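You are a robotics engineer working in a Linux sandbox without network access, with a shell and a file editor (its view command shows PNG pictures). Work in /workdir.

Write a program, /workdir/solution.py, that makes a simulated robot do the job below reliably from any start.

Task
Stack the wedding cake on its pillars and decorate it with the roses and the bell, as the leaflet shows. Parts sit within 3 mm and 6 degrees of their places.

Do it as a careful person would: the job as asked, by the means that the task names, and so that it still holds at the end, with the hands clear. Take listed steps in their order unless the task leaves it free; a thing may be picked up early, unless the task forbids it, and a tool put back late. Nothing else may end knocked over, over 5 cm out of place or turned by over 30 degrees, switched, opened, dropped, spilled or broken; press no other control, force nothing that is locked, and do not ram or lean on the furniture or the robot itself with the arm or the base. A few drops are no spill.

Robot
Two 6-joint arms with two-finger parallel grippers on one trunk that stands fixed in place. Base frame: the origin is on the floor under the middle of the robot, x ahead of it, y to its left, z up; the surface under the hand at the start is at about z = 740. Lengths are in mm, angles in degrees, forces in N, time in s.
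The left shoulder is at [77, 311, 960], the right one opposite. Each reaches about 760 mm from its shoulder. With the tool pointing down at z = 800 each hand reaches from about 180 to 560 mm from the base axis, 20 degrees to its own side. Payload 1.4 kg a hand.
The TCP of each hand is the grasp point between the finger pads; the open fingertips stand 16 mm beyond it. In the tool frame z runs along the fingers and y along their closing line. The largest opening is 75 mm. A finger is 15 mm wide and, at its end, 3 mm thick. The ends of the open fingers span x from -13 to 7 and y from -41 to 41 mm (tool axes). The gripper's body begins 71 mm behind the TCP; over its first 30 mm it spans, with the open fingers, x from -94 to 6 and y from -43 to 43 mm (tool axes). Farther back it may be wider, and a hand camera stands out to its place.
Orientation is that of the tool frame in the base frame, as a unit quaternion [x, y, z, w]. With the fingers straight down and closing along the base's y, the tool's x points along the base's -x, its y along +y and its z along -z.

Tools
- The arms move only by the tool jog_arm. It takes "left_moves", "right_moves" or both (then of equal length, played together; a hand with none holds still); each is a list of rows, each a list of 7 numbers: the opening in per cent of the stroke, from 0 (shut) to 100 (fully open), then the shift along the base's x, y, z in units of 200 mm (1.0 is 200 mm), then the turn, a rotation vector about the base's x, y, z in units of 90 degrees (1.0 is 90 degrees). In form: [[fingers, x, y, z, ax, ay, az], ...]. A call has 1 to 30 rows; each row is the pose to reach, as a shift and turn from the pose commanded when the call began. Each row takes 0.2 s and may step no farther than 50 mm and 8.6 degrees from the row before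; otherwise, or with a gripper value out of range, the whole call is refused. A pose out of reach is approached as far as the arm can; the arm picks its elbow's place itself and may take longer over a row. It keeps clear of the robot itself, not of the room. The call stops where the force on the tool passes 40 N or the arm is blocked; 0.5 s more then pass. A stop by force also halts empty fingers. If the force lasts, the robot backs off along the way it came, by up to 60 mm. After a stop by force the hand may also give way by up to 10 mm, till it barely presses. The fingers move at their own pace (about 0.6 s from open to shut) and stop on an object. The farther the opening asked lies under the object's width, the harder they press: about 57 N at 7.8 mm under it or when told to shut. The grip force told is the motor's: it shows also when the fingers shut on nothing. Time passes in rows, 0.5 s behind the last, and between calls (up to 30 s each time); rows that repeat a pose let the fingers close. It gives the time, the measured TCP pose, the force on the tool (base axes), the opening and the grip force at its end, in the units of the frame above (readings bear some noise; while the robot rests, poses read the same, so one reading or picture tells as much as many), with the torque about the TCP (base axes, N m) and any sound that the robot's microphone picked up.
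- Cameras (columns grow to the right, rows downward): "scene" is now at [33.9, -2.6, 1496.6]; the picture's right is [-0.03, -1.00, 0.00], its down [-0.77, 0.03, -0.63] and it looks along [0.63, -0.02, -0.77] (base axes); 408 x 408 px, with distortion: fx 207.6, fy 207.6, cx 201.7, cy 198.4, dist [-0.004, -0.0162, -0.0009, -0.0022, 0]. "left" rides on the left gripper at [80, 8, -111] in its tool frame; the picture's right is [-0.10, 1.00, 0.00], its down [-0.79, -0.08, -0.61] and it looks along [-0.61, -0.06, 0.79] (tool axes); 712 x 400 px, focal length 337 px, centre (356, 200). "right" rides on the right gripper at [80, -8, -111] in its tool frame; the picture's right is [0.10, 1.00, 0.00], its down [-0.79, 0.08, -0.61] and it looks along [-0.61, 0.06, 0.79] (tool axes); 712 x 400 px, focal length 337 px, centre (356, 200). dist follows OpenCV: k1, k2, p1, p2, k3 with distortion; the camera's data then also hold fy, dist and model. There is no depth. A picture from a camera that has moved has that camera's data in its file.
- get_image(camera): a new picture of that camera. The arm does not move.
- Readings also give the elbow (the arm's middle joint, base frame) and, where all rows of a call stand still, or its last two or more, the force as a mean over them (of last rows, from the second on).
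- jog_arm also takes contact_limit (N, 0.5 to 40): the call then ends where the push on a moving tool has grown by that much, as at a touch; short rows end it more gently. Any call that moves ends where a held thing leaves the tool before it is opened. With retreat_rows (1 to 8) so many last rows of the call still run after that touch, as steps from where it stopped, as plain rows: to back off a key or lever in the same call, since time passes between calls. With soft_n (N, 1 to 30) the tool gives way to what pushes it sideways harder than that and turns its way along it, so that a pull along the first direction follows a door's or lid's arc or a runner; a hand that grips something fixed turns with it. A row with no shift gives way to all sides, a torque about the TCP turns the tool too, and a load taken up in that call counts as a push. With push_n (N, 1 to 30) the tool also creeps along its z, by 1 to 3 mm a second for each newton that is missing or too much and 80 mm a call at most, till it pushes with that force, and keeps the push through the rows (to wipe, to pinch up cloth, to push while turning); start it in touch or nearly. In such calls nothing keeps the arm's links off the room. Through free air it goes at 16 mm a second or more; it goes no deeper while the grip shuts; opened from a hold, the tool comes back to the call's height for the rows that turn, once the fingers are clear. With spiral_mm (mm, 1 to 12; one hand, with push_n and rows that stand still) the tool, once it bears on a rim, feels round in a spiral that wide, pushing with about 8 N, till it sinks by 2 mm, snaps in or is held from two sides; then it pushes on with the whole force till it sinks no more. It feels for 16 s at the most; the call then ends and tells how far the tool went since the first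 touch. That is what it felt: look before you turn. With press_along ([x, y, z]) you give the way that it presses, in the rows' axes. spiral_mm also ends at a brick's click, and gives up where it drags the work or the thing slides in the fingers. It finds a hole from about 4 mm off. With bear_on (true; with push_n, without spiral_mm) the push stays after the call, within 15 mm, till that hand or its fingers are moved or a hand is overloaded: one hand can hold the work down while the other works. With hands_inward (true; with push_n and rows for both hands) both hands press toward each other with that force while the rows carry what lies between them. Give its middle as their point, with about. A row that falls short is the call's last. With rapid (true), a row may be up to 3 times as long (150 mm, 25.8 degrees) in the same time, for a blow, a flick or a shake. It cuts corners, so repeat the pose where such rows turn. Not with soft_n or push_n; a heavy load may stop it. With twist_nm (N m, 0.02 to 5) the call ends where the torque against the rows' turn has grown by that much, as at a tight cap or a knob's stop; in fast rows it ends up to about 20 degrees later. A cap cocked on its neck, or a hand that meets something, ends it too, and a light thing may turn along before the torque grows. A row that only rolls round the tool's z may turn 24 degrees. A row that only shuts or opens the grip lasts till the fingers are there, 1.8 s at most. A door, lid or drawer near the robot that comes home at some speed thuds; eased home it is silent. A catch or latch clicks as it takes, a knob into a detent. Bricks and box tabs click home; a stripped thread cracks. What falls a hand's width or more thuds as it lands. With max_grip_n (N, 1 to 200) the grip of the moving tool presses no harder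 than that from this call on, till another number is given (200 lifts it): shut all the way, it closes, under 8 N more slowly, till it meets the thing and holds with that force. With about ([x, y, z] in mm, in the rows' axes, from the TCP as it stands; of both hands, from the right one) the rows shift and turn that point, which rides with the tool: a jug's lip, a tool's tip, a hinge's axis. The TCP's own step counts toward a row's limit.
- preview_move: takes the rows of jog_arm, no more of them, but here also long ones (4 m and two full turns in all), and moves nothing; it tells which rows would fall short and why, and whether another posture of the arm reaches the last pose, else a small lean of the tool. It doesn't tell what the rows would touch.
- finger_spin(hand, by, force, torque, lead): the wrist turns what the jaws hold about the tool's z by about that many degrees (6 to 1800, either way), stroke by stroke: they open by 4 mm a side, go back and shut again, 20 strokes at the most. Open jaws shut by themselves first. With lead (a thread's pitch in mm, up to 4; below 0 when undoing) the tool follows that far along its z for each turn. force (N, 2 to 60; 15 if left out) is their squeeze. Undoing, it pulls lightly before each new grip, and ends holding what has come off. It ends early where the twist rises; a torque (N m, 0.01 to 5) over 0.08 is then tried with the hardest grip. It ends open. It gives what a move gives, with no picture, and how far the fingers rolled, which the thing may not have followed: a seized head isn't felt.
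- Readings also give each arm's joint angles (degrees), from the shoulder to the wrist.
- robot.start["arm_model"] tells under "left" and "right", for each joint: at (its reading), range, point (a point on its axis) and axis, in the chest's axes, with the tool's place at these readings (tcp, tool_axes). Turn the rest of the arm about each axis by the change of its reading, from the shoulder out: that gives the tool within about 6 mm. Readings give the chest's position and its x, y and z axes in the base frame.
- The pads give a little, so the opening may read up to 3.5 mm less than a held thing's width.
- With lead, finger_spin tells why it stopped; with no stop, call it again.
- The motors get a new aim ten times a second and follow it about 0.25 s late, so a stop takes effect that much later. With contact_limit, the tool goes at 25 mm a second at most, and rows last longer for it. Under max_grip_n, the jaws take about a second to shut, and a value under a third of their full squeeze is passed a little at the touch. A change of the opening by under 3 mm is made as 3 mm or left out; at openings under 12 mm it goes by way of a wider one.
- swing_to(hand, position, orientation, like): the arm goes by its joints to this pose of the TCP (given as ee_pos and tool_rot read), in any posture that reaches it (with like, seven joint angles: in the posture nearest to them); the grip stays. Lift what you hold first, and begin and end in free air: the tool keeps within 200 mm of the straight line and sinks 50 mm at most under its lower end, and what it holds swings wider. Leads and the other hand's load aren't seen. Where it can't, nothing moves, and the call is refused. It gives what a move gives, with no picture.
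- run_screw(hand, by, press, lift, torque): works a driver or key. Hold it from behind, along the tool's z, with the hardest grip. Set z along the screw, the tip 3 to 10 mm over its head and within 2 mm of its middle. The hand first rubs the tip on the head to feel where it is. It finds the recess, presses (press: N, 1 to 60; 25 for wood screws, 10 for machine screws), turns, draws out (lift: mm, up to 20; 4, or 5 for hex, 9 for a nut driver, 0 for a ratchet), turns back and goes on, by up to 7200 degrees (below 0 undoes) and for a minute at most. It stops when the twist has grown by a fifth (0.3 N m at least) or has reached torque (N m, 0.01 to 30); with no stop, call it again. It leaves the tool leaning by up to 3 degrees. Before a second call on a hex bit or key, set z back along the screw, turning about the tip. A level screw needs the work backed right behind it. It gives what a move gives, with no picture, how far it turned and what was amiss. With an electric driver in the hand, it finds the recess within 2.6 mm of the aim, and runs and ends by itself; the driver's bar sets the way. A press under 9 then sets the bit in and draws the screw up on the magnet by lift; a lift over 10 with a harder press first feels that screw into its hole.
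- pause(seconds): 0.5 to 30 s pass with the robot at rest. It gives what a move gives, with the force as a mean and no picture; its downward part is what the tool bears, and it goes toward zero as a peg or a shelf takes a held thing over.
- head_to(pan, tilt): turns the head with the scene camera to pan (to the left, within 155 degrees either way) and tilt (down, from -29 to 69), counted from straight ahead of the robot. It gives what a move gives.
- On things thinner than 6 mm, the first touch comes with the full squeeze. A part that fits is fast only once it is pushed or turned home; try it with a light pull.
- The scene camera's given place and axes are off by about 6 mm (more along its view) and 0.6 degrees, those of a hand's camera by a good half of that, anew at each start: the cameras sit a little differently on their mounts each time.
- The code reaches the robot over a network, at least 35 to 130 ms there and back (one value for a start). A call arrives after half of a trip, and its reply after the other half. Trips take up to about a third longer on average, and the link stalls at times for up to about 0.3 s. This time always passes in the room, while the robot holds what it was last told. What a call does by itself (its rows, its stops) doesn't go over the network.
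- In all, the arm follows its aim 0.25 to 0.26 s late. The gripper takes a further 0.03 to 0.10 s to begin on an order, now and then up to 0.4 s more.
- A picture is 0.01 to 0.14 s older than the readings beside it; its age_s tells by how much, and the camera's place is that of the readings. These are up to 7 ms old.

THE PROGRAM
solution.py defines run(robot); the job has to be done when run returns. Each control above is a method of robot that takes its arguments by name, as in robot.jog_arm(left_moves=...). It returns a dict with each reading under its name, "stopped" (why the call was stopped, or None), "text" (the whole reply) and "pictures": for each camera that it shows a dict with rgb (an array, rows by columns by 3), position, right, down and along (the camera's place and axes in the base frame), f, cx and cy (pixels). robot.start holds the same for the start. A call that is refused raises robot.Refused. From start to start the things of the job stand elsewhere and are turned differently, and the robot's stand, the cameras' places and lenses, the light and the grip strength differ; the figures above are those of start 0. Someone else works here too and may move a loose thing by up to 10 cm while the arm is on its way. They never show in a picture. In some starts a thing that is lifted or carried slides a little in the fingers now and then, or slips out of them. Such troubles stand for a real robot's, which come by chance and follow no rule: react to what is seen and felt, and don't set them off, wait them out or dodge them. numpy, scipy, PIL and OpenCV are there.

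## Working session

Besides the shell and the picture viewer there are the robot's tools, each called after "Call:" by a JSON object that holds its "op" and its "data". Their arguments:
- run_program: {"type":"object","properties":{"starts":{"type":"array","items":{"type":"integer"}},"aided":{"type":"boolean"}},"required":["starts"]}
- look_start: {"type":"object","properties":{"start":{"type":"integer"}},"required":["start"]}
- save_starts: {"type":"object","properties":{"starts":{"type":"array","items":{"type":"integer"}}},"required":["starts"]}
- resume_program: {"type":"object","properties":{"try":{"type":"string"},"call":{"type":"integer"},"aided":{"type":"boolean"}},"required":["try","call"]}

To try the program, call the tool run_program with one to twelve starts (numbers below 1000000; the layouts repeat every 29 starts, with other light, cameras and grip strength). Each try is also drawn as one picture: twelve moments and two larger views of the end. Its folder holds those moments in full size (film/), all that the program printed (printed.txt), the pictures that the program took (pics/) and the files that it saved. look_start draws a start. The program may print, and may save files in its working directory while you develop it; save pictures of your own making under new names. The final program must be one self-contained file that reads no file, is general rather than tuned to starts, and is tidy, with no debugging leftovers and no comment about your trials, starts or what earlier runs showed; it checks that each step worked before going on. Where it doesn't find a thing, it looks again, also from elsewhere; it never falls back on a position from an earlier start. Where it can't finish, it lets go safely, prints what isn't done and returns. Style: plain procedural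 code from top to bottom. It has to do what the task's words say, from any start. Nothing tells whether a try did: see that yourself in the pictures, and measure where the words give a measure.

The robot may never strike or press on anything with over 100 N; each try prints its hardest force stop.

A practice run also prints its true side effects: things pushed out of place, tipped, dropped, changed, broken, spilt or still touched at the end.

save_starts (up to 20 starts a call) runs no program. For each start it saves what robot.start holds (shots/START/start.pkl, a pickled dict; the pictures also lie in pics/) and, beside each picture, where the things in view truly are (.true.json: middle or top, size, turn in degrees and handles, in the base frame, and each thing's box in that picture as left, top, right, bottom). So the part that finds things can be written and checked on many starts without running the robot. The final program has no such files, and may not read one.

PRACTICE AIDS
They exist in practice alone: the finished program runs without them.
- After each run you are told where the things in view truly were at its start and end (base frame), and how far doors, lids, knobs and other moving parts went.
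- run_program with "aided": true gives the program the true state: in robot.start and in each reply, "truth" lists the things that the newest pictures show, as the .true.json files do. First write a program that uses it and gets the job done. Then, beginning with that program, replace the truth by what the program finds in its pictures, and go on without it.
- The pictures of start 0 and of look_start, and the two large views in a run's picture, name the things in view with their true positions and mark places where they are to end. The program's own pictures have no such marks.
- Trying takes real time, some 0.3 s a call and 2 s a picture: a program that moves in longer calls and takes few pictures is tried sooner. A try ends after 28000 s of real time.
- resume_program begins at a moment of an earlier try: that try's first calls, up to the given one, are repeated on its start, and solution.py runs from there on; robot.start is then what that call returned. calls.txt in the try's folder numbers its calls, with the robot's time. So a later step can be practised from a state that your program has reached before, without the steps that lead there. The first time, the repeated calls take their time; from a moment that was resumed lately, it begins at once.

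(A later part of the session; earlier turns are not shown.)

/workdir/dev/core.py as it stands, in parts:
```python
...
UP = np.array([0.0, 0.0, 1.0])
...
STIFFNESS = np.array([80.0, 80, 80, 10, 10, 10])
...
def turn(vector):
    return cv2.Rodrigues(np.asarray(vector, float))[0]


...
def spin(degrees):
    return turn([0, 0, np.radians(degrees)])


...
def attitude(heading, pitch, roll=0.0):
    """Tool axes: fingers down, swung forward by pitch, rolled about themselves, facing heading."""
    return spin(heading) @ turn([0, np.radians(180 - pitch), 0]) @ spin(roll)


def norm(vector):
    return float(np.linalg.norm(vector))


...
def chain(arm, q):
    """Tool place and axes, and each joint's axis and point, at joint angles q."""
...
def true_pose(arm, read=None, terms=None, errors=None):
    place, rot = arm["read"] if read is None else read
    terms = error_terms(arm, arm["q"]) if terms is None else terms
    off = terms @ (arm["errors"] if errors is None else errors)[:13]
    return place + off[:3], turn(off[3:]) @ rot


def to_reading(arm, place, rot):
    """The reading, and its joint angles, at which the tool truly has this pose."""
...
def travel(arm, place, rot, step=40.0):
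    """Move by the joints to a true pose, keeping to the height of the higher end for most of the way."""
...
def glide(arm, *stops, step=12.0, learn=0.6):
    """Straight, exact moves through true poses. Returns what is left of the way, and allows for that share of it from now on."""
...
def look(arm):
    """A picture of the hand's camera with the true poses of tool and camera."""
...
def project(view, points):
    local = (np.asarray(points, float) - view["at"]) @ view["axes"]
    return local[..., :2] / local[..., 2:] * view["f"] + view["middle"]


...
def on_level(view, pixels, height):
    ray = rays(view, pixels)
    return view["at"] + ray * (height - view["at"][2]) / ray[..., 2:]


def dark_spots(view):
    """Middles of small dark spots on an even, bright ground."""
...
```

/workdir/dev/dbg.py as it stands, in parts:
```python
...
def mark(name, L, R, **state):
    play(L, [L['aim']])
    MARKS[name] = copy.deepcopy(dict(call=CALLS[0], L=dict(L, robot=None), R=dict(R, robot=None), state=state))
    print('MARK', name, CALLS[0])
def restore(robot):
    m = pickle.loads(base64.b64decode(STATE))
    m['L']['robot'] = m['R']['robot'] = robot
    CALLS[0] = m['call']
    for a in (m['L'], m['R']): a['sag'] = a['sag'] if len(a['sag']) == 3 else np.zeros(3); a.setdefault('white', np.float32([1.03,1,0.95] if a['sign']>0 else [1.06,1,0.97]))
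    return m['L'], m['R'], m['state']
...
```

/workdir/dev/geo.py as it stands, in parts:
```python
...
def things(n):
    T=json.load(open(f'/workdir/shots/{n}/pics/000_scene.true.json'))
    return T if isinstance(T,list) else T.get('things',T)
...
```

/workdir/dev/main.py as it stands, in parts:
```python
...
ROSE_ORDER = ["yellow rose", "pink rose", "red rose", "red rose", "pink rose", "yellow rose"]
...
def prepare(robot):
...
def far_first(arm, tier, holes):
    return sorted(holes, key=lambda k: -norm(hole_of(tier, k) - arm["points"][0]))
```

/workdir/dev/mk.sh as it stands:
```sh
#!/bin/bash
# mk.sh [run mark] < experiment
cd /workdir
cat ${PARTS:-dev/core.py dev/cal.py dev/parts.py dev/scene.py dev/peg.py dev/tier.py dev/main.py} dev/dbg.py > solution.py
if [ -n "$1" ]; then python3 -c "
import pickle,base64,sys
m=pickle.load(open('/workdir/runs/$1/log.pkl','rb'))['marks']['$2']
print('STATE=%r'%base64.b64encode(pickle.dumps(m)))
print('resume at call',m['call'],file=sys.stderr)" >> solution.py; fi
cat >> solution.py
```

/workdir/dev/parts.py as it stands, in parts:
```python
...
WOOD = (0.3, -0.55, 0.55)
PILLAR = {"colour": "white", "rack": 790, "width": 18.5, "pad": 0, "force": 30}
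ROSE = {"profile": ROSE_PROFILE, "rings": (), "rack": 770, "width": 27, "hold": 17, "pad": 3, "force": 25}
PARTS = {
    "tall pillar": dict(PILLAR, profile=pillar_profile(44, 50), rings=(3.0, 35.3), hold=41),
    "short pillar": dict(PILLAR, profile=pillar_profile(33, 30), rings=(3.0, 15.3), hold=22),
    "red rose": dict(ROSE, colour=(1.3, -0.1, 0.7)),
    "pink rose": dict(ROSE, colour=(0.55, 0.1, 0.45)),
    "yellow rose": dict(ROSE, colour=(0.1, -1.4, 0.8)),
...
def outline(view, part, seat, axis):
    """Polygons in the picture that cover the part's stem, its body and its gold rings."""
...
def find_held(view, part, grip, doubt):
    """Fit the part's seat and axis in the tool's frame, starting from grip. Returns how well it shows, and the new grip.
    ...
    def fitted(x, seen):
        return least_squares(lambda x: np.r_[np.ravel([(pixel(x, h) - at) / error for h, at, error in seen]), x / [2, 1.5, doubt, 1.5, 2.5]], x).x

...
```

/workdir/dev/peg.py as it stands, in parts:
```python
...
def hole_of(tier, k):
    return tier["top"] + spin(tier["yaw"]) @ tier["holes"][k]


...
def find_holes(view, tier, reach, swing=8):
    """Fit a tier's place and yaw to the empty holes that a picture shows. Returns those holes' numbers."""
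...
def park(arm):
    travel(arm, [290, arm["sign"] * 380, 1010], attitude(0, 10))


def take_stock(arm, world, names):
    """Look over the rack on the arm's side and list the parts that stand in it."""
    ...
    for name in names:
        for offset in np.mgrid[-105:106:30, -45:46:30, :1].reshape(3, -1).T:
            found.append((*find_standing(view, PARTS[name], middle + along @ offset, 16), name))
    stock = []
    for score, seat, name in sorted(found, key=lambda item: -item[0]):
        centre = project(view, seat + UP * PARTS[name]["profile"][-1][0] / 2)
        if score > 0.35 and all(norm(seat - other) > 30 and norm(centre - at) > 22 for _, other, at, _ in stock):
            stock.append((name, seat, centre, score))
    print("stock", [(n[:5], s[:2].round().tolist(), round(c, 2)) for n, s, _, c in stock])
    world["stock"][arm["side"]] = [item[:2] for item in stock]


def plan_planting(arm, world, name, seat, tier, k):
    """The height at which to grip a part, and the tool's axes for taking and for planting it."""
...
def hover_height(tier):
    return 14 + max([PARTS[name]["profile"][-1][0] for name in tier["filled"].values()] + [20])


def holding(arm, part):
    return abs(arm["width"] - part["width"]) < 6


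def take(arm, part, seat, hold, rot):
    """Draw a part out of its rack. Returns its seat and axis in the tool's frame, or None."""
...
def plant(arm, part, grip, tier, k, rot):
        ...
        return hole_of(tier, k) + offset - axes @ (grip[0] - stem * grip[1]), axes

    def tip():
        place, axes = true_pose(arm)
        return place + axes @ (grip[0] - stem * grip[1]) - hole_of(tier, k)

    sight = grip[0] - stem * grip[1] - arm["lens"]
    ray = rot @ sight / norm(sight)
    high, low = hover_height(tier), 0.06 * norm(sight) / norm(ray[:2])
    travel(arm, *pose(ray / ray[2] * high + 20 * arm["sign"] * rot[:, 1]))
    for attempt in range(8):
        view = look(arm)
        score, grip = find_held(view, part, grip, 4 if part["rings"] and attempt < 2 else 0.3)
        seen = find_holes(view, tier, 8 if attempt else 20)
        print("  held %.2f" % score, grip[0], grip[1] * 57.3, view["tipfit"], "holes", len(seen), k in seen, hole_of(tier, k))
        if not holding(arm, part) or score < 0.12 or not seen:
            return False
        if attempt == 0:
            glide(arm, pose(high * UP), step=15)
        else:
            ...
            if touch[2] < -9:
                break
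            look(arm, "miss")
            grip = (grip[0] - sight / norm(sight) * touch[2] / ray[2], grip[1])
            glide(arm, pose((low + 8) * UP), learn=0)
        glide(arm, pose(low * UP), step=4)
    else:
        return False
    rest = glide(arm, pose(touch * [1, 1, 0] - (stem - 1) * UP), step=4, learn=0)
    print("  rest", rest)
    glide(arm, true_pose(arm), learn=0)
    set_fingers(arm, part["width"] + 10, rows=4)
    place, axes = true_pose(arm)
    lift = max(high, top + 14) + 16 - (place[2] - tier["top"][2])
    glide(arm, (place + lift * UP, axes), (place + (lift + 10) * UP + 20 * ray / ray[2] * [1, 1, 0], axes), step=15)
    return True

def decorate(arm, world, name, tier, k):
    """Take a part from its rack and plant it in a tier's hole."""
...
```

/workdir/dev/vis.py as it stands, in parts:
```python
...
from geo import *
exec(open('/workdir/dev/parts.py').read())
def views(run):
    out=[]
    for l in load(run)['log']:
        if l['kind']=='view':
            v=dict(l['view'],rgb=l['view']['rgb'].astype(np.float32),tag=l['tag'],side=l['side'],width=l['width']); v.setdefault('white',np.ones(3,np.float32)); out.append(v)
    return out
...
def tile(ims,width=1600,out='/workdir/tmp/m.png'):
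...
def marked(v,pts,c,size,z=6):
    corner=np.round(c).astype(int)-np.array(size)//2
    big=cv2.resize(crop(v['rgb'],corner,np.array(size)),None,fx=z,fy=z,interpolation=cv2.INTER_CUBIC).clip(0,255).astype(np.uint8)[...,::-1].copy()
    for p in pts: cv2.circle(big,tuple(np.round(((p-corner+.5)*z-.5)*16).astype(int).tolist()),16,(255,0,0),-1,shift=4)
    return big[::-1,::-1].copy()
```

```bash
cd /workdir; dev/mk.sh 026_start0 pillars <<'E'
def experiment(robot):
    L,R,S=restore(robot); W=S['W']; B=W['tiers']['bottom']; arm=R; name='pink rose'; part=PARTS[name]; k=7
    take_stock(R,W,[o for o in PARTS if PARTS[o]['rack']==770])
    seat=sorted([s for n,s in W['stock']['right'] if n==name],key=lambda s:s[0])[0]
    hold,taking,rot=plan_planting(arm,W,name,seat,B,k)
    grip=take(arm,part,seat,hold,taking); stem=22
    def pose(offset):
        axes = turn(np.cross(rot @ grip[1], UP)) @ rot
        return hole_of(B, k) + offset - axes @ (grip[0] - stem * grip[1]), axes
    def tip():
        p,r=true_pose(arm); return p+r@(grip[0]-stem*grip[1])-hole_of(B,k)
    for k,h in ((7,7),(6,36),(9,30),(4,40),(5,-60),(8,45)):
        rot=attitude(h,6)
        travel(arm,*pose(70*UP))
        _,_,ax,pts=chain(arm,to_reading(arm,*pose(0*UP))[2]); J=np.cross(ax,hole_of(B,k)-pts).T; C=J/STIFFNESS@J.T; sk=C[:2,2]/C[2,2]; print(k,'skid',sk)
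        F=spin(np.degrees(np.arctan2(sk[1],sk[0])))
        for f,s in ((-2,0),(-2,0),(-2,0)):
            o=F@[f,s,0]
            glide(arm,pose(30*UP+o),learn=0); glide(arm,pose(17*UP+o),step=4)
            v=look(arm); sc,grip=find_held(v,part,grip,.3); find_holes(v,B,8)
            for z in (12,7.5,3.5): glide(arm,pose(z*UP+o),step=.7)
            a=tip()@F
            glide(arm,pose(-5.5*UP+o),step=.7,learn=0); t=tip()@F
            if t[2]<-2.5: glide(arm,pose(-13*UP+o+F@[1.5,0,0]),step=2,learn=0)
            print('start',a,'touch',t,'end',tip()@F,grip[0],round(grip[1][0]*57.3,1),v['tipfit'][0],hole_of(B,k))
        glide(arm,pose(70*UP),learn=0)
E
```

```text
resume at call 123
```

Call:
{"op": "resume_program", "data": {"try": "026_start0", "call": 123}}

```text
start 0: the program crashed; ended at 384 s after 90 calls; force stops 0; side effects: wc rose1 is still touched; picture: runs/029_start0/film.png
truly, at the start (base frame, mm): bottom tier middle [407.0, -27.0, 778.0], turned -91.0 degrees; middle tier middle [357.0, 212.0, 773.0], turned -93.0 degrees; top tier middle [365.0, -219.0, 768.0], turned -110.0 degrees; bell topper middle [486.0, -406.0, 778.0], turned -105.0 degrees; tall pillar middle [593.0, 307.0, 793.0], turned -83.0 degrees; short pillar middle [539.0, 300.0, 788.0], turned -83.0 degrees; tall pillar middle [599.0, 255.0, 793.0], turned -83.0 degrees; short pillar middle [546.0, 248.0, 788.0], turned -83.0 degrees; tall pillar middle [606.0, 204.0, 793.0], turned -83.0 degrees; short pillar middle [552.0, 197.0, 788.0], turned -83.0 degrees; tall pillar middle [612.0, 152.0, 793.0], turned -83.0 degrees; short pillar middle [559.0, 145.0, 788.0], turned -83.0 degrees; rose pick middle [575.0, -306.0, 770.0], turned -105.0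 degrees; rose pick middle [502.0, -348.0, 770.0], turned -105.0 degrees; rose pick middle [533.0, -232.0, 770.0], turned -105.0 degrees; rose pick middle [560.0, -364.0, 770.0], turned -105.0 degrees
truly, at the end (base frame, mm): bottom tier middle [407.0, -27.0, 778.0], turned -91.0 degrees; middle tier middle [357.0, 212.0, 773.0], turned -93.0 degrees; top tier middle [365.0, -219.0, 768.0], turned -110.0 degrees; bell topper middle [486.0, -406.0, 778.0], turned -105.0 degrees; tall pillar middle [374.0, -59.0, 820.0], turned -126.0 degrees; short pillar middle [539.0, 300.0, 788.0], turned -83.0 degrees; tall pillar middle [375.0, 6.0, 820.0], turned -107.0 degrees; short pillar middle [546.0, 248.0, 788.0], turned -83.0 degrees; tall pillar middle [440.0, 5.0, 820.0], turned -110.0 degrees; short pillar middle [552.0, 197.0, 788.0], turned -83.0 degrees; tall pillar middle [439.0, -60.0, 820.0], turned -97.0 degrees; short pillar middle [559.0, 145.0, 788.0], turned -83.0 degrees; rose pick middle [575.0, -306.0, 770.0], turned -105.0 degrees; rose pick middle [392.0, -104.0, 907.0], turned -105.0 degrees; rose pick middle [533.0, -232.0, 770.0], turned -105.0 degrees; rose pick middle [559.0, -364.0, 770.0], turned -105.0 degrees
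stock [('red r', [533.0, -234.0], 0.87), ('red r', [560.0, -364.0], 0.85), ('yello', [575.0, -306.0], 0.77), ('pink ', [503.0, -349.0], 0.77), ('yello', [518.0, -291.0], 0.77), ('pink ', [590.0, -250.0], 0.76), ('bell', [487.0, -407.0], 0.66)]
plan pink rose 7 room 3.9 hold 17 pitch 6 [30, 7]
  stand 0.81 [ 501.57 -349.42  770.  ]
  stand 0.85 [ 501.66 -349.82  770.  ]
  took 24.9 [-0.77 -0.   17.26]
7 skid [0.35 0.48]
start [-2.87  0.56  1.82] touch [-1.52  0.05 -5.29] end [-1.19  0.22 -9.33] [ 0.07 -0.45 17.61] -6.4 0.98 [331.49 -47.04 816.54]
start [-1.57  0.    3.66] touch [-1.86 -0.41 -4.14] end [-1.11  0.48 -9.99] [ 0.07 -0.45 17.59] -6.5 0.98 [331.34 -46.89 816.54]
start [-1.98 -0.19  3.66] touch [-1.85  0.14 -4.36] end [-1.85  0.58 -9.51] [ 0.07 -0.49 17.59] -6.5 0.98 [331.49 -46.94 816.56]
6 skid [0.33 0.41]
start [-2.05  0.16  3.23] touch [-2.44  0.19 -5.57] end [ -1.95   0.   -13.81] [ 0.01 -0.47 17.53] -6.6 0.98 [332.6   -2.83 816.31]
start [-1.46 -0.09  2.88] touch [-2.06 -0.05 -5.63] end [ -1.22  -0.35 -11.87] [-0.11 -0.46 17.48] -6.5 0.97 [332.11  -2.63 816.43]
start [-2.26 -0.67  4.19] touch [-2.48 -0.33 -5.67] end [ -1.06  -0.31 -13.09] [-0.16 -0.44 17.48] -6.4 0.97 [331.98  -2.6  816.62]
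9 skid [0.47 0.29]
start [-1.12 -0.1   3.82] touch [-1.75 -0.25 -5.61] end [ -1.24  -0.41 -12.61] [-0.23 -0.41 17.46] -6.2 0.98 [ 393.35 -105.22  815.7 ]
start [-2.03 -0.83  4.09] touch [-2.32 -0.72 -6.43] end [ -1.48   0.51 -12.95] [-0.24 -0.38 17.5 ] -6.0 0.99 [ 393.49 -105.46  815.79]
start [-2.43 -0.23  2.72] touch [-2.19 -0.23 -6.4 ] end [ -1.8   -0.34 -13.52] [-0.3 -0.4 17.5] -5.8 0.99 [ 393.13 -105.08  815.93]
Traceback (most recent call last):
  File "solution.py", line 951, in run
    try: experiment(Counted(robot))
         ~~~~~~~~~~^^^^^^^^^^^^^^^^
  File "solution.py", line 967, in experiment
    travel(arm,*pose(70*UP))
    ~~~~~~^^^^^^^^^^^^^^^^^^
  File "solution.py", line 181, in travel
    raise Failed("the %s arm cannot reach %s" % (arm["side"], np.round(place)))
<run_path>.Failed: the right arm cannot reach [394.  51. 925.]
```

```bash
cd /workdir; cat > tmp/a.py <<'E'
exec(open('/workdir/dev/vis.py').read())
ims=[]
for run,i,name,g in (('026_start0',38,'red rose',([6.85,-0.18,18.25],[-37.44,1.09,-43.36])),('026_start0',32,'pink rose',([7.6,-0.66,19.31],[-30.51,-1.01,-48.49])),('029_start0',4,'pink rose',([0.07,-0.45,17.6],[-6.5,0,-56.9])),('029_start0',7,'pink rose',([0.07,-0.45,17.6],[-6.5,0,-56.9]))):
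    v=views(run)[i]; g=(np.array(g[0]),np.array(g[1])/57.3); sc,g=find_held(v,PARTS[name],g,.3); p,r=v['tool']
    tip=p+r@(g[0]-22*g[1]); px=project(v,tip); print(v['tipfit'],norm(tip-v['at'])/337,np.degrees(np.arccos((v['at']-tip)@(r@g[1])/norm(tip-v['at']))))
    sh=outline(v,PARTS[name],p+r@g[0],r@g[1])
    ims.append(marked(v,[px]+list(sh['stem'][0]),px+[0,0],(26,44),z=12))
tile(ims,1500)
E
python3 tmp/a.py
```

```text
(0.94, array([ 1.44, -0.69])) 0.47912856423885325 64.57991987855192
(0.99, array([-0.31,  0.44])) 0.4901490689207848 55.79838471956273
(0.98, array([-0.06, -0.56])) 0.5155285212111963 35.53088724954387
(0.97, array([ 0.31, -0.56])) 0.5158564943365798 35.38345812695995
```

View /workdir/tmp/m.png

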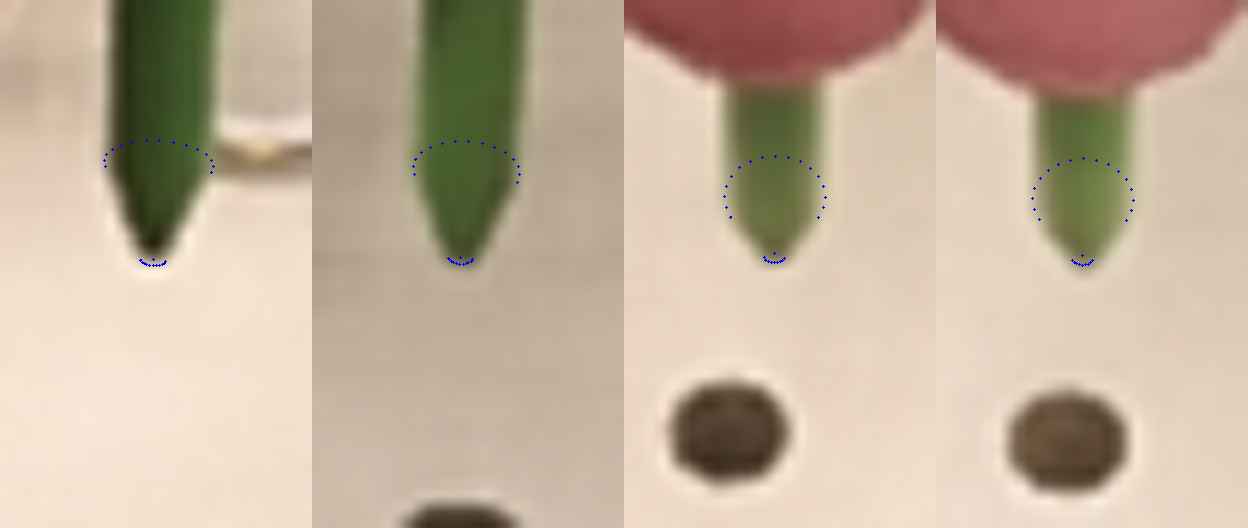

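```bash
cd /workdir; dev/mk.sh 026_start0 pillars <<'E'
def experiment(robot):
    L,R,S=restore(robot); W=S['W']; B=W['tiers']['bottom']; arm=R; name='pink rose'; part=PARTS[name]; k=7
    take_stock(R,W,[o for o in PARTS if PARTS[o]['rack']==770])
    seat=sorted([s for n,s in W['stock']['right'] if n==name],key=lambda s:s[0])[0]
    hold,taking,rot=plan_planting(arm,W,name,seat,B,k)
    grip=take(arm,part,seat,hold,taking); stem=22
    def pose(offset):
        axes = turn(np.cross(rot @ grip[1], UP)) @ rot
        return hole_of(B, k) + offset - axes @ (grip[0] - stem * grip[1]), axes
    def tip():
        p,r=true_pose(arm); return p+r@(grip[0]-stem*grip[1])-hole_of(B,k)
    for k,h in ((6,-30),(6,60)):
        rot=attitude(h,6)
        travel(arm,*pose(70*UP))
        _,_,ax,pts=chain(arm,to_reading(arm,*pose(0*UP))[2]); J=np.cross(ax,hole_of(B,k)-pts).T; C=J/STIFFNESS@J.T; sk=C[:2,2]/C[2,2]; print(k,'skid',sk)
        F=spin(h); o=F@[-1.5,0,0]
        for z in (30,22,17,13,10):
            glide(arm,pose(z*UP+o),step=2)
            v=look(arm); sc,grip=find_held(v,part,grip,.3); s=dark_spots(v); g=on_level(v,s,816.5); print(z,g[np.argmin(np.linalg.norm(g-hole_of(B,k),axis=1))]@F,grip[0]-22*grip[1])
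        find_holes(v,B,8)
        for z in (7,3.5): glide(arm,pose(z*UP+o),step=.7)
        a=tip()@F; look(arm,'low')
        glide(arm,pose(-5.5*UP+o),step=.7,learn=0); t=tip()@F; look(arm,'low')
        print('start',a,'touch',t,hole_of(B,k)@F)
        if t[2]<-2.5:
            glide(arm,pose(-8*UP+o),step=2,learn=0)
            for d in ((2.5,0),(-2.5,0),(0,0),(0,2.5),(0,-2.5)):
                glide(arm,pose(-8*UP+o+F@[*d,0]),step=1,learn=0); print(d,tip()@F)
        glide(arm,pose(70*UP),learn=0)
E
```

```text
resume at call 123
```

Call:
{"op": "resume_program", "data": {"try": "026_start0", "call": 123}}

```text
start 0: the program ran to its end; ended at 302 s after 58 calls; force stops 0; side effects: wc rose1 is still touched; picture: runs/030_start0/film.png
truly, at the start (base frame, mm): bottom tier middle [407.0, -27.0, 778.0], turned -91.0 degrees; middle tier middle [357.0, 212.0, 773.0], turned -93.0 degrees; top tier middle [365.0, -219.0, 768.0], turned -110.0 degrees; bell topper middle [486.0, -406.0, 778.0], turned -105.0 degrees; tall pillar middle [593.0, 307.0, 793.0], turned -83.0 degrees; short pillar middle [539.0, 300.0, 788.0], turned -83.0 degrees; tall pillar middle [599.0, 255.0, 793.0], turned -83.0 degrees; short pillar middle [546.0, 248.0, 788.0], turned -83.0 degrees; tall pillar middle [606.0, 204.0, 793.0], turned -83.0 degrees; short pillar middle [552.0, 197.0, 788.0], turned -83.0 degrees; tall pillar middle [612.0, 152.0, 793.0], turned -83.0 degrees; short pillar middle [559.0, 145.0, 788.0], turned -83.0 degrees; rose pick middle [575.0, -306.0, 770.0], turned -105.0 degrees; rose pick middle [502.0, -348.0, 770.0], turned -105.0 degrees; rose pick middle [533.0, -232.0, 770.0], turned -105.0 degrees; rose pick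 middle [560.0, -364.0, 770.0], turned -105.0 degrees
truly, at the end (base frame, mm): bottom tier middle [407.0, -27.0, 778.0], turned -91.0 degrees; middle tier middle [357.0, 212.0, 773.0], turned -93.0 degrees; top tier middle [365.0, -219.0, 768.0], turned -110.0 degrees; tall pillar middle [374.0, -59.0, 820.0], turned -126.0 degrees; short pillar middle [539.0, 300.0, 788.0], turned -83.0 degrees; tall pillar middle [382.0, -1.0, 849.0], turned -107.0 degrees; short pillar middle [546.0, 248.0, 788.0], turned -83.0 degrees; tall pillar middle [440.0, 5.0, 820.0], turned -110.0 degrees; short pillar middle [552.0, 197.0, 788.0], turned -83.0 degrees; tall pillar middle [439.0, -60.0, 820.0], turned -97.0 degrees; short pillar middle [559.0, 145.0, 788.0], turned -83.0 degrees; rose pick middle [328.0, 0.0, 907.0], turned -76.0 degrees; pillar rack middle [576.0, 226.0, 765.0], turned -83.0 degrees; rose rack middle [539.0, -327.0, 755.0], turned -105.0 degrees
stock [('red r', [560.0, -364.0], 0.87), ('red r', [533.0, -234.0], 0.87), ('yello', [575.0, -307.0], 0.79), ('yello', [518.0, -291.0], 0.77), ('pink ', [590.0, -250.0], 0.76), ('pink ', [502.0, -349.0], 0.75), ('bell', [487.0, -407.0], 0.66)]
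plan pink rose 7 room 3.9 hold 17 pitch 6 [30, 7]
  stand 0.83 [ 501.75 -349.62  770.  ]
  stand 0.85 [ 501.86 -349.77  770.  ]
  took 25.2 [-0.29  0.   17.5 ]
6 skid [0.33 0.59]
30 [288.86 163.87 816.5 ] [ 3.02 -1.49 39.61]
22 [288.79 164.15 816.5 ] [ 3.1  -1.46 39.6 ]
17 [288.29 163.93 816.5 ] [ 3.17 -1.44 39.58]
13 [288.48 163.87 816.5 ] [ 3.23 -1.52 39.55]
10 [288.87 164.28 816.5 ] [ 3.19 -1.48 39.56]
start [-0.7  -0.48  2.62] touch [-1.61  0.46 -2.59] [288.67 164.27 816.81]
(2.5, 0) [-1.07  0.25 -2.97]
(-2.5, 0) [-2.38  0.18 -4.13]
(0, 0) [-1.72  0.2  -4.43]
(0, 2.5) [-1.86  0.46 -4.08]
(0, -2.5) [-1.48  0.29 -4.24]
6 skid [0.36 0.39]
30 [ 164.13 -289.14  816.5 ] [ 3.03 -1.62 39.52]
22 [ 164.11 -289.55  816.5 ] [ 3.04 -1.6  39.49]
17 [ 164.23 -289.6   816.5 ] [ 2.92 -1.61 39.53]
13 [ 164.28 -288.9   816.5 ] [ 2.99 -1.59 39.53]
10 [ 164.53 -288.79  816.5 ] [ 2.64 -1.56 39.53]
start [-1.13 -0.58  4.59] touch [-2.03 -0.38 -5.93] [ 164.16 -288.83  817.01]
(2.5, 0) [-1.83  0.5  -8.58]
(-2.5, 0) [-2.44 -0.62 -8.67]
(0, 0) [-1.59 -0.73 -7.09]
(0, 2.5) [-1.8   0.95 -7.98]
(0, -2.5) [-2.19 -1.76 -7.81]
```

```bash
cd /workdir; cat > tmp/a.py <<'E'
exec(open('/workdir/dev/vis.py').read())
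for nm in ('tall pillar','short pillar','rose pick'):
    D=[]
    for n in range(20):
        P=np.array([t['centre'][:2] for t in things(n) if t['name']==nm],float)
        D+=[norm(a-b) for i,a in enumerate(P) for b in P[:i]]
    D=np.array(D)
    print(nm,[(c,round(D[abs(D-c)<4].mean(),2),round(D[abs(D-c)<4].std(),2),(abs(D-c)<4).sum()) for c in ((52,104,156) if 'pill' in nm else (60,85,120,134)) if (abs(D-c)<4).any()])
E
python3 tmp/a.py
python3 - <<'E'
s=open('/workdir/dev/peg.py').read()
s=s.replace('''    print("stock", [(n[:5], s[:2].round().tolist(), round(c, 2)) for n, s, _, c in stock])
    world["stock"][arm["side"]] = [item[:2] for item in stock]
''','''    steps = np.abs([(a[1] - b[1]) @ along for a in stock for b in stock if a is not b]).reshape(-1, 3)
    lengths = np.hypot(steps[:, 0], steps[:, 1])[steps[:, 1] < 25]
    pitch = PARTS[names[0]]["pitch"]
    scale = (lengths @ (pitch * np.round(lengths / pitch)) + 5000) / (lengths @ lengths + 5000)
    world["stock"][arm["side"]] = [(name, view["at"] + (seat - view["at"]) * scale) for name, seat, _, _ in stock]
    print("stock", [(n[:5], round(c, 2)) for n, s, _, c in stock], scale, world["stock"][arm["side"]][:1])
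''')
s=s.replace('''    high, low = hover_height(tier), 0.06 * norm(sight) / norm(ray[:2])
''','''    ahead, aside = np.cross(rot[:, 1], UP), rot[:, 1]
    high, low = hover_height(tier), 0.05 * norm(sight) / norm(ray[:2])
''')
a=s.index('    for attempt in range(8):\n        view = look(arm)'); b=s.index('    rest = glide(')
s=s[:a]+'''    for attempt, (short, beside) in enumerate([(1, 0), (1, 0), (1, 0), (2.2, 0), (1, 0.8), (1, -0.8), (0, 0), (2.2, 0.8), (2.2, -0.8)]):
        view = look(arm)
        score, grip = find_held(view, part, grip, 3 if part["rings"] and attempt < 2 else 0.3)
        seen = find_holes(view, tier, 8 if attempt else 20)
        print("  held %.2f" % score, grip[0], grip[1] * 57.3, view["tipfit"], "holes", len(seen), k in seen, hole_of(tier, k))
        if not holding(arm, part) or score < 0.12 or not seen:
            return False
        aim = beside * aside - short * ahead
        if attempt == 0:
            glide(arm, pose(aim + high * UP), step=15)
        else:
            for height in np.linspace(low, 4, 4)[1:]:
                left = glide(arm, pose(aim + height * UP), step=0.7)
            glide(arm, pose(aim - 5.5 * UP), step=0.7, learn=0)
            if tip()[2] < -2.5:
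                glide(arm, pose(tip() * [1, 1, 0] - 14 * UP), step=2, learn=0)
            touch = tip()
            print("  start", left, "touch", touch @ np.c_[ahead, aside, UP])
            if touch[2] < -8:
                break
            grip = (grip[0] - sight / norm(sight) * np.clip(touch[2] + 1.5, -3, 3) / ray[2], grip[1])
            glide(arm, pose(aim + (low + 8) * UP), learn=0)
        glide(arm, pose(aim + low * UP), step=4)
    else:
        return False
'''+s[b:]
open('/workdir/dev/peg.py','w').write(s)
s=open('/workdir/dev/parts.py').read()
s=s.replace('"rack": 790,','"rack": 790, "pitch": 52,').replace('"rack": 770,','"rack": 770, "pitch": 60,').replace('"pad": 3, "force": 25','"pad": 3, "force": 20').replace('[2, 1.5, doubt, 1.5, 2.5]','[2, 2, doubt, 2.5, 2.5]')
open('/workdir/dev/parts.py','w').write(s)
E
dev/mk.sh <<'E'
def experiment(robot):
    L,R,W=prepare(robot); mark('ready',L,R,W=W); B=W['tiers']['bottom']
    for k in far_first(L,B,range(4)): decorate(L,W,'tall pillar',B,k)
    park(L); mark('pillars',L,R,W=W)
    for k in range(6): decorate(R,W,ROSE_ORDER[k],B,4+k)
    park(R); mark('roses',L,R,W=W)
    print('\n'*3+'.'*2500)
E
```

```text
tall pillar [(52, np.float64(52.01), np.float64(0.36), np.int64(60)), (104, np.float64(103.99), np.float64(0.38), np.int64(40)), (156, np.float64(156.01), np.float64(0.39), np.int64(20))]
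short pillar [(52, np.float64(51.98), np.float64(0.43), np.int64(60)), (104, np.float64(103.93), np.float64(0.4), np.int64(40)), (156, np.float64(155.95), np.float64(0.38), np.int64(20))]
rose pick [(60, np.float64(60.03), np.float64(0.33), np.int64(43)), (85, np.float64(84.87), np.float64(0.37), np.int64(31)), (120, np.float64(119.98), np.float64(0.38), np.int64(17)), (134, np.float64(134.27), np.float64(0.44), np.int64(17))]
```

Call:
{"op": "run_program", "data": {"starts": [0,1,2,3]}}

```text
start 0: the program ran to its end; ended at 485 s after 271 calls; force stops 0; side effects: none; picture: runs/031_start0/film.png
truly, at the start (base frame, mm): bottom tier middle [407.0, -27.0, 778.0], turned -91.0 degrees; middle tier middle [357.0, 212.0, 773.0], turned -93.0 degrees; top tier middle [365.0, -219.0, 768.0], turned -110.0 degrees; bell topper middle [486.0, -406.0, 778.0], turned -105.0 degrees; tall pillar middle [593.0, 307.0, 793.0], turned -83.0 degrees; short pillar middle [539.0, 300.0, 788.0], turned -83.0 degrees; tall pillar middle [599.0, 255.0, 793.0], turned -83.0 degrees; short pillar middle [546.0, 248.0, 788.0], turned -83.0 degrees; tall pillar middle [606.0, 204.0, 793.0], turned -83.0 degrees; short pillar middle [552.0, 197.0, 788.0], turned -83.0 degrees; tall pillar middle [612.0, 152.0, 793.0], turned -83.0 degrees; short pillar middle [559.0, 145.0, 788.0], turned -83.0 degrees; rose pick middle [575.0, -306.0, 770.0], turned -105.0 degrees; rose pick middle [502.0, -348.0, 770.0], turned -105.0 degrees; rose pick middle [533.0, -232.0, 770.0], turned -105.0 degrees; rose pick middle [560.0, -364.0, 770.0], turned -105.0 degrees
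truly, at the end (base frame, mm): bottom tier middle [407.0, -27.0, 778.0], turned -91.0 degrees; middle tier middle [357.0, 212.0, 773.0], turned -93.0 degrees; top tier middle [365.0, -219.0, 768.0], turned -110.0 degrees; bell topper middle [486.0, -406.0, 778.0], turned -105.0 degrees; tall pillar middle [374.0, -58.0, 820.0], turned -136.0 degrees; short pillar middle [539.0, 300.0, 788.0], turned -83.0 degrees; tall pillar middle [376.0, 7.0, 820.0], turned -106.0 degrees; short pillar middle [546.0, 248.0, 788.0], turned -83.0 degrees; tall pillar middle [440.0, 5.0, 820.0], turned -110.0 degrees; short pillar middle [552.0, 197.0, 788.0], turned -83.0 degrees; tall pillar middle [438.0, -60.0, 820.0], turned -100.0 degrees; short pillar middle [559.0, 145.0, 788.0], turned -83.0 degrees; rose pick middle [391.0, -106.0, 817.0], turned -3.0 degrees; rose pick middle [354.0, 34.0, 817.0], turned 165.0 degrees; rose pick middle [330.0, -3.0, 817.0], turned -77.0 degrees; rose pick middle [329.0, -48.0, 817.0], turned -136.0 degrees
.................................................................................................................................................................................................................................................................................................................................................................................................................................................................................................................................................................................................................................................................................................................................................................................................................................................................................................................................................................................................................................................................................................................................................................................................................................................................................................................................................................................................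..................................................................................................................................................................................................................................................................................................................................................................................................................................................................................................................................................................................................................................................................................................................................................................................................................................................................................................................................................................................................................................................................................................................................................................................................

start 1: the program crashed; ended at 236 s after 149 calls; force stops 0; side effects: wc rose5 is still touched; wc rose5 does not stay where it was left; picture: runs/031_start1/film.png
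truly, at the start (base frame, mm): bottom tier middle [429.0, -33.0, 778.0], turned -94.0 degrees; middle tier middle [351.0, 221.0, 773.0], turned -116.0 degrees; top tier middle [338.0, -293.0, 768.0], turned -72.0 degrees; bell topper middle [502.0, -408.0, 778.0], turned -75.0 degrees; tall pillar middle [618.0, 303.0, 793.0], turned -98.0 degrees; short pillar middle [564.0, 310.0, 788.0], turned -98.0 degrees; tall pillar middle [611.0, 251.0, 793.0], turned -98.0 degrees; short pillar middle [557.0, 259.0, 788.0], turned -98.0 degrees; tall pillar middle [604.0, 200.0, 793.0], turned -98.0 degrees; short pillar middle [551.0, 207.0, 788.0], turned -98.0 degrees; tall pillar middle [597.0, 148.0, 793.0], turned -98.0 degrees; short pillar middle [544.0, 156.0, 788.0], turned -98.0 degrees; rose pick middle [528.0, -277.0, 770.0], turned -75.0 degrees; rose pick middle [486.0, -350.0, 770.0], turned -75.0 degrees; rose pick middle [455.0, -234.0, 770.0], turned -75.0 degrees; rose pick middle [544.0, -335.0, 770.0], turned -75.0 degrees
truly, at the end (base frame, mm): bottom tier middle [429.0, -33.0, 778.0], turned -94.0 degrees; middle tier middle [351.0, 221.0, 773.0], turned -116.0 degrees; top tier middle [338.0, -293.0, 768.0], turned -72.0 degrees; bell topper middle [502.0, -408.0, 778.0], turned -75.0 degrees; tall pillar middle [460.0, -67.0, 820.0], turned -129.0 degrees; short pillar middle [564.0, 310.0, 788.0], turned -98.0 degrees; tall pillar middle [395.0, -63.0, 820.0], turned -138.0 degrees; short pillar middle [557.0, 259.0, 788.0], turned -98.0 degrees; tall pillar middle [464.0, -2.0, 820.0], turned -114.0 degrees; short pillar middle [551.0, 207.0, 788.0], turned -98.0 degrees; tall pillar middle [399.0, 2.0, 820.0], turned -123.0 degrees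; short pillar middle [544.0, 156.0, 788.0], turned -98.0 degrees; rose pick middle [528.0, -277.0, 770.0], turned -75.0 degrees; rose pick middle [486.0, -350.0, 770.0], turned -75.0 degrees; rose pick middle [455.0, -234.0, 770.0], turned -75.0 degrees; rose pick middle [544.0, -335.0, 770.0], turned -75.0 degrees
rt', 0.85), ('short', 0.37)] 1.008116283795059 [('short pillar', array([555.08, 207.44, 788.24]))]
stock [('short', 0.92), ('short', 0.91), ('short', 0.85), ('short', 0.83), ('tall ', 0.4)] 1.010113063801601 [('short pillar', array([555.34, 207.68, 787.79]))]
plan tall pillar 3 room 8.0 hold 41 pitch 27 [-16, -41]
  stand 0.65 [601.34 148.17 787.79]
  stand 0.73 [601.77 147.36 787.79]
  took 17.3 [16.46 -0.   33.35]
  held 0.37 [15.56 -0.08 34.06] [-27.15   0.26 -50.46] (0.98, array([-0.31, -2.56])) holes 5 True [402.64   2.9  816.38]
  held 0.40 [15.18 -0.07 35.27] [-27.55   0.32 -50.24] (0.91, array([-0.06, -1.31])) holes 3 True [402.49   2.93 816.34]
  start [-0.15 -0.6   0.43] touch [  0.06   0.35 -13.54]
  rest [-0.92  1.59 -2.42]
  check 0.29 [ 0.32 -0.46  0.  ]
MARK pillars 135
stock [('pink ', 0.83), ('red r', 0.83), ('red r', 0.81), ('pink ', 0.78), ('yello', 0.75), ('bell', 0.72), ('yello', 0.72)] 1.0045407029703572 [('pink rose', array([ 517.45, -220.69,  769.01]))]
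plan yellow rose 4 room 4.1 hold 17 pitch 12 [-23, 44]
  stand 0.62 [ 475.62 -293.11  769.01]
  stand 0.60 [ 474.89 -293.01  769.01]
  took 25.7 [ 2.25  0.   17.  ]
  held 0.61 [ 2.78 -0.17 17.19] [-11.92   0.92 -56.04] (0.93, array([-1.06,  0.06])) holes 2 True [423.58  47.94 816.4 ]
Traceback (most recent call last):
  File "solution.py", line 957, in run
    try: experiment(Counted(robot))
         ~~~~~~~~~~^^^^^^^^^^^^^^^^
  File "solution.py", line 963, in experiment
    for k in range(6): decorate(R,W,ROSE_ORDER[k],B,4+k)
                       ~~~~~~~~^^^^^^^^^^^^^^^^^^^^^^^^^
  File "solution.py", line 855, in decorate
    if not plant(arm, part, grip, tier, k, planting):
           ~~~~~^^^^^^^^^^^^^^^^^^^^^^^^^^^^^^^^^^^^
  File "solution.py", line 816, in plant
    glide(arm, pose(aim + high * UP), step=15)
    ~~~~~^^^^^^^^^^^^^^^^^^^^^^^^^^^^^^^^^^^^^
  File "solution.py", line 221, in glide
    stopped = play(arm, guided(arm, [(place + arm["sag"], rot) for place, rot in poses[1:]]))
                        ~~~~~~^^^^^^^^^^^^^^^^^^^^^^^^^^^^^^^^^^^^^^^^^^^^^^^^^^^^^^^^^^^^^^
  File "solution.py", line 203, in guided
    raise Failed("the %s arm cannot reach %s" % (arm["side"], np.round(place)))
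<run_path>.Failed: the right arm cannot reach [423.  47. 920.]

start 2: the program ran to its end; ended at 533 s after 321 calls; force stops 0; side effects: none; picture: runs/031_start2/film.png
truly, at the start (base frame, mm): bottom tier middle [386.0, -53.0, 778.0], turned -96.0 degrees; middle tier middle [417.0, 221.0, 773.0], turned -66.0 degrees; top tier middle [300.0, -270.0, 768.0], turned -53.0 degrees; bell topper middle [466.0, -411.0, 778.0], turned -91.0 degrees; tall pillar middle [631.0, 276.0, 793.0], turned -88.0 degrees; short pillar middle [577.0, 274.0, 788.0], turned -88.0 degrees; tall pillar middle [632.0, 224.0, 793.0], turned -88.0 degrees; short pillar middle [578.0, 222.0, 788.0], turned -88.0 degrees; tall pillar middle [633.0, 172.0, 793.0], turned -88.0 degrees; short pillar middle [579.0, 170.0, 788.0], turned -88.0 degrees; tall pillar middle [635.0, 120.0, 793.0], turned -88.0 degrees; short pillar middle [581.0, 118.0, 788.0], turned -88.0 degrees; rose pick middle [468.0, -351.0, 770.0], turned -91.0 degrees; rose pick middle [528.0, -352.0, 770.0], turned -91.0 degrees; rose pick middle [530.0, -232.0, 770.0], turned -91.0 degrees; rose pick middle [469.0, -291.0, 770.0], turned -91.0 degrees
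truly, at the end (base frame, mm): bottom tier middle [386.0, -53.0, 778.0], turned -96.0 degrees; middle tier middle [417.0, 221.0, 773.0], turned -66.0 degrees; top tier middle [300.0, -270.0, 768.0], turned -53.0 degrees; bell topper middle [466.0, -411.0, 778.0], turned -91.0 degrees; tall pillar middle [350.0, -82.0, 820.0], turned -140.0 degrees; short pillar middle [577.0, 274.0, 788.0], turned -88.0 degrees; tall pillar middle [357.0, -17.0, 820.0], turned -135.0 degrees; tall pillar middle [422.0, -24.0, 820.0], turned -118.0 degrees; short pillar middle [579.0, 170.0, 788.0], turned -88.0 degrees; tall pillar middle [414.0, -88.0, 820.0], turned -92.0 degrees; short pillar middle [581.0, 118.0, 788.0], turned -88.0 degrees; rose pick middle [364.0, -129.0, 817.0], turned -63.0 degrees; rose pick middle [338.0, 12.0, 817.0], turned -61.0 degrees; rose pick middle [311.0, -23.0, 817.0], turned -78.0 degrees; rose pick middle [307.0, -66.0, 817.0], turned -42.0 degrees; rose pick middle [325.0, -106.0, 817.0], turned -111.0 degrees
................................................................................................................................................................................................................................................................................................................................................................................................................................................................................................................................................................................................................................................................................................................................................................................................................................................................................................................................................................................................................................................................................................................................................................................................................................................................................................................................................................................................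...................................................................................................................................................................................................................................................................................................................................................................................................................................................................................................................................................................................................................................................................................................................................................................................................................................................................................................................................................................................................................................................................................................................................................................................................

start 3: the program crashed; ended at 101 s after 66 calls; force stops 0; side effects: wc tall1 is still touched; picture: runs/031_start3/film.png
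truly, at the start (base frame, mm): bottom tier middle [409.0, -49.0, 778.0], turned -83.0 degrees; middle tier middle [334.0, 208.0, 773.0], turned -83.0 degrees; top tier middle [331.0, -278.0, 768.0], turned -78.0 degrees; bell topper middle [463.0, -401.0, 778.0], turned -110.0 degrees; tall pillar middle [559.0, 290.0, 793.0], turned -97.0 degrees; short pillar middle [506.0, 296.0, 788.0], turned -97.0 degrees; tall pillar middle [552.0, 238.0, 793.0], turned -97.0 degrees; short pillar middle [499.0, 245.0, 788.0], turned -97.0 degrees; tall pillar middle [546.0, 186.0, 793.0], turned -97.0 degrees; short pillar middle [492.0, 193.0, 788.0], turned -97.0 degrees; tall pillar middle [539.0, 135.0, 793.0], turned -97.0 degrees; short pillar middle [486.0, 142.0, 788.0], turned -97.0 degrees; rose pick middle [484.0, -345.0, 770.0], turned -110.0 degrees; rose pick middle [540.0, -365.0, 770.0], turned -110.0 degrees; rose pick middle [505.0, -288.0, 770.0], turned -110.0 degrees; rose rack middle [522.0, -327.0, 755.0], turned -110.0 degrees
truly, at the end (base frame, mm): bottom tier middle [409.0, -49.0, 778.0], turned -83.0 degrees; middle tier middle [334.0, 208.0, 773.0], turned -83.0 degrees; top tier middle [331.0, -278.0, 768.0], turned -78.0 degrees; bell topper middle [463.0, -401.0, 778.0], turned -110.0 degrees; tall pillar middle [375.0, -36.0, 928.0], turned -140.0 degrees; tall pillar middle [546.0, 186.0, 793.0], turned -97.0 degrees; tall pillar middle [445.0, -77.0, 820.0], turned -120.0 degrees; short pillar middle [486.0, 142.0, 788.0], turned -97.0 degrees; rose pick middle [561.0, -309.0, 770.0], turned -110.0 degrees; rose pick middle [484.0, -345.0, 770.0], turned -110.0 degrees; rose pick middle [525.0, -232.0, 770.0], turned -110.0 degrees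; rose pick middle [540.0, -365.0, 770.0], turned -110.0 degrees; rose pick middle [582.0, -253.0, 770.0], turned -110.0 degrees; rose pick middle [505.0, -288.0, 770.0], turned -110.0 degrees; rose rack middle [522.0, -327.0, 755.0], turned -110.0 degrees; pillar rack middle [522.0, 216.0, 765.0], turned -97.0 degrees
 0.08  2.35 -0.27 -2.31  0.    0.05  0.    0.32  0.49  0.4   0.12 -0.05  0.02  0.14] [  81.61   -9.53 -116.02] 
 [ 0.9  -0.48  0.28  0.75  1.28  4.11  0.    0.03  0.    0.37  0.66  0.4   0.11 -0.01  0.15  0.07] [  85.03   13.23 -115.75]
MARK ready 29
stock [('short', 0.73), ('short', 0.72), ('short', 0.7), ('short', 0.6), ('tall ', 0.52), ('tall ', 0.49), ('tall ', 0.49), ('tall ', 0.48)] 0.9990681268329643 [('short pillar', array([493.91, 240.36, 790.2 ]))]
plan tall pillar 1 room 8.0 hold 41 pitch 24 [-20, -45]
  stand 0.51 [532.29 130.05 790.2 ]
  stand 0.54 [532.55 130.34 790.2 ]
  took 16.4 [14.92 -0.   34.76]
  held 0.29 [13.12  0.11 34.36] [-22.83   0.05 -52.55] (0.95, array([-0.44, -1.06])) holes 4 True [436.58 -82.2  816.54]
  held 0.25 [12.78  0.03 34.87] [-22.39   0.19 -52.74] (0.83, array([-0.31,  2.19])) holes 3 True [437.5  -81.86 816.48]
  start [-0.3  -0.09  0.3 ] touch [  1.3   -0.46 -14.02]
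  rest [0.2  0.06 2.31]
  check 0.31 [ 0. -0.  0.]
plan tall pillar 2 room 8.0 hold 41 pitch 15 [-8, -51]
  stand 0.54 [548.08 233.48 790.2 ]
  stand 0.55 [547.61 233.06 790.2 ]
  took 17.5 [10.6   0.   38.85]
  held 0.23 [10.55 -0.48 38.83] [-15.08   1.02 -55.27] (0.91, array([-0.56, -0.44])) holes 5 True [372.18 -89.68 816.53]
Traceback (most recent call last):
  File "solution.py", line 957, in run
    try: experiment(Counted(robot))
         ~~~~~~~~~~^^^^^^^^^^^^^^^^
  File "solution.py", line 961, in experiment
    for k in far_first(L,B,range(4)): decorate(L,W,'tall pillar',B,k)
                                      ~~~~~~~~^^^^^^^^^^^^^^^^^^^^^^^
  File "solution.py", line 855, in decorate
    if not plant(arm, part, grip, tier, k, planting):
           ~~~~~^^^^^^^^^^^^^^^^^^^^^^^^^^^^^^^^^^^^
  File "solution.py", line 816, in plant
    glide(arm, pose(aim + high * UP), step=15)
    ~~~~~^^^^^^^^^^^^^^^^^^^^^^^^^^^^^^^^^^^^^
  File "solution.py", line 221, in glide
    stopped = play(arm, guided(arm, [(place + arm["sag"], rot) for place, rot in poses[1:]]))
                        ~~~~~~^^^^^^^^^^^^^^^^^^^^^^^^^^^^^^^^^^^^^^^^^^^^^^^^^^^^^^^^^^^^^^
  File "solution.py", line 203, in guided
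    raise Failed("the %s arm cannot reach %s" % (arm["side"], np.round(place)))
<run_path>.Failed: the left arm cannot reach [372. -90. 965.]
```

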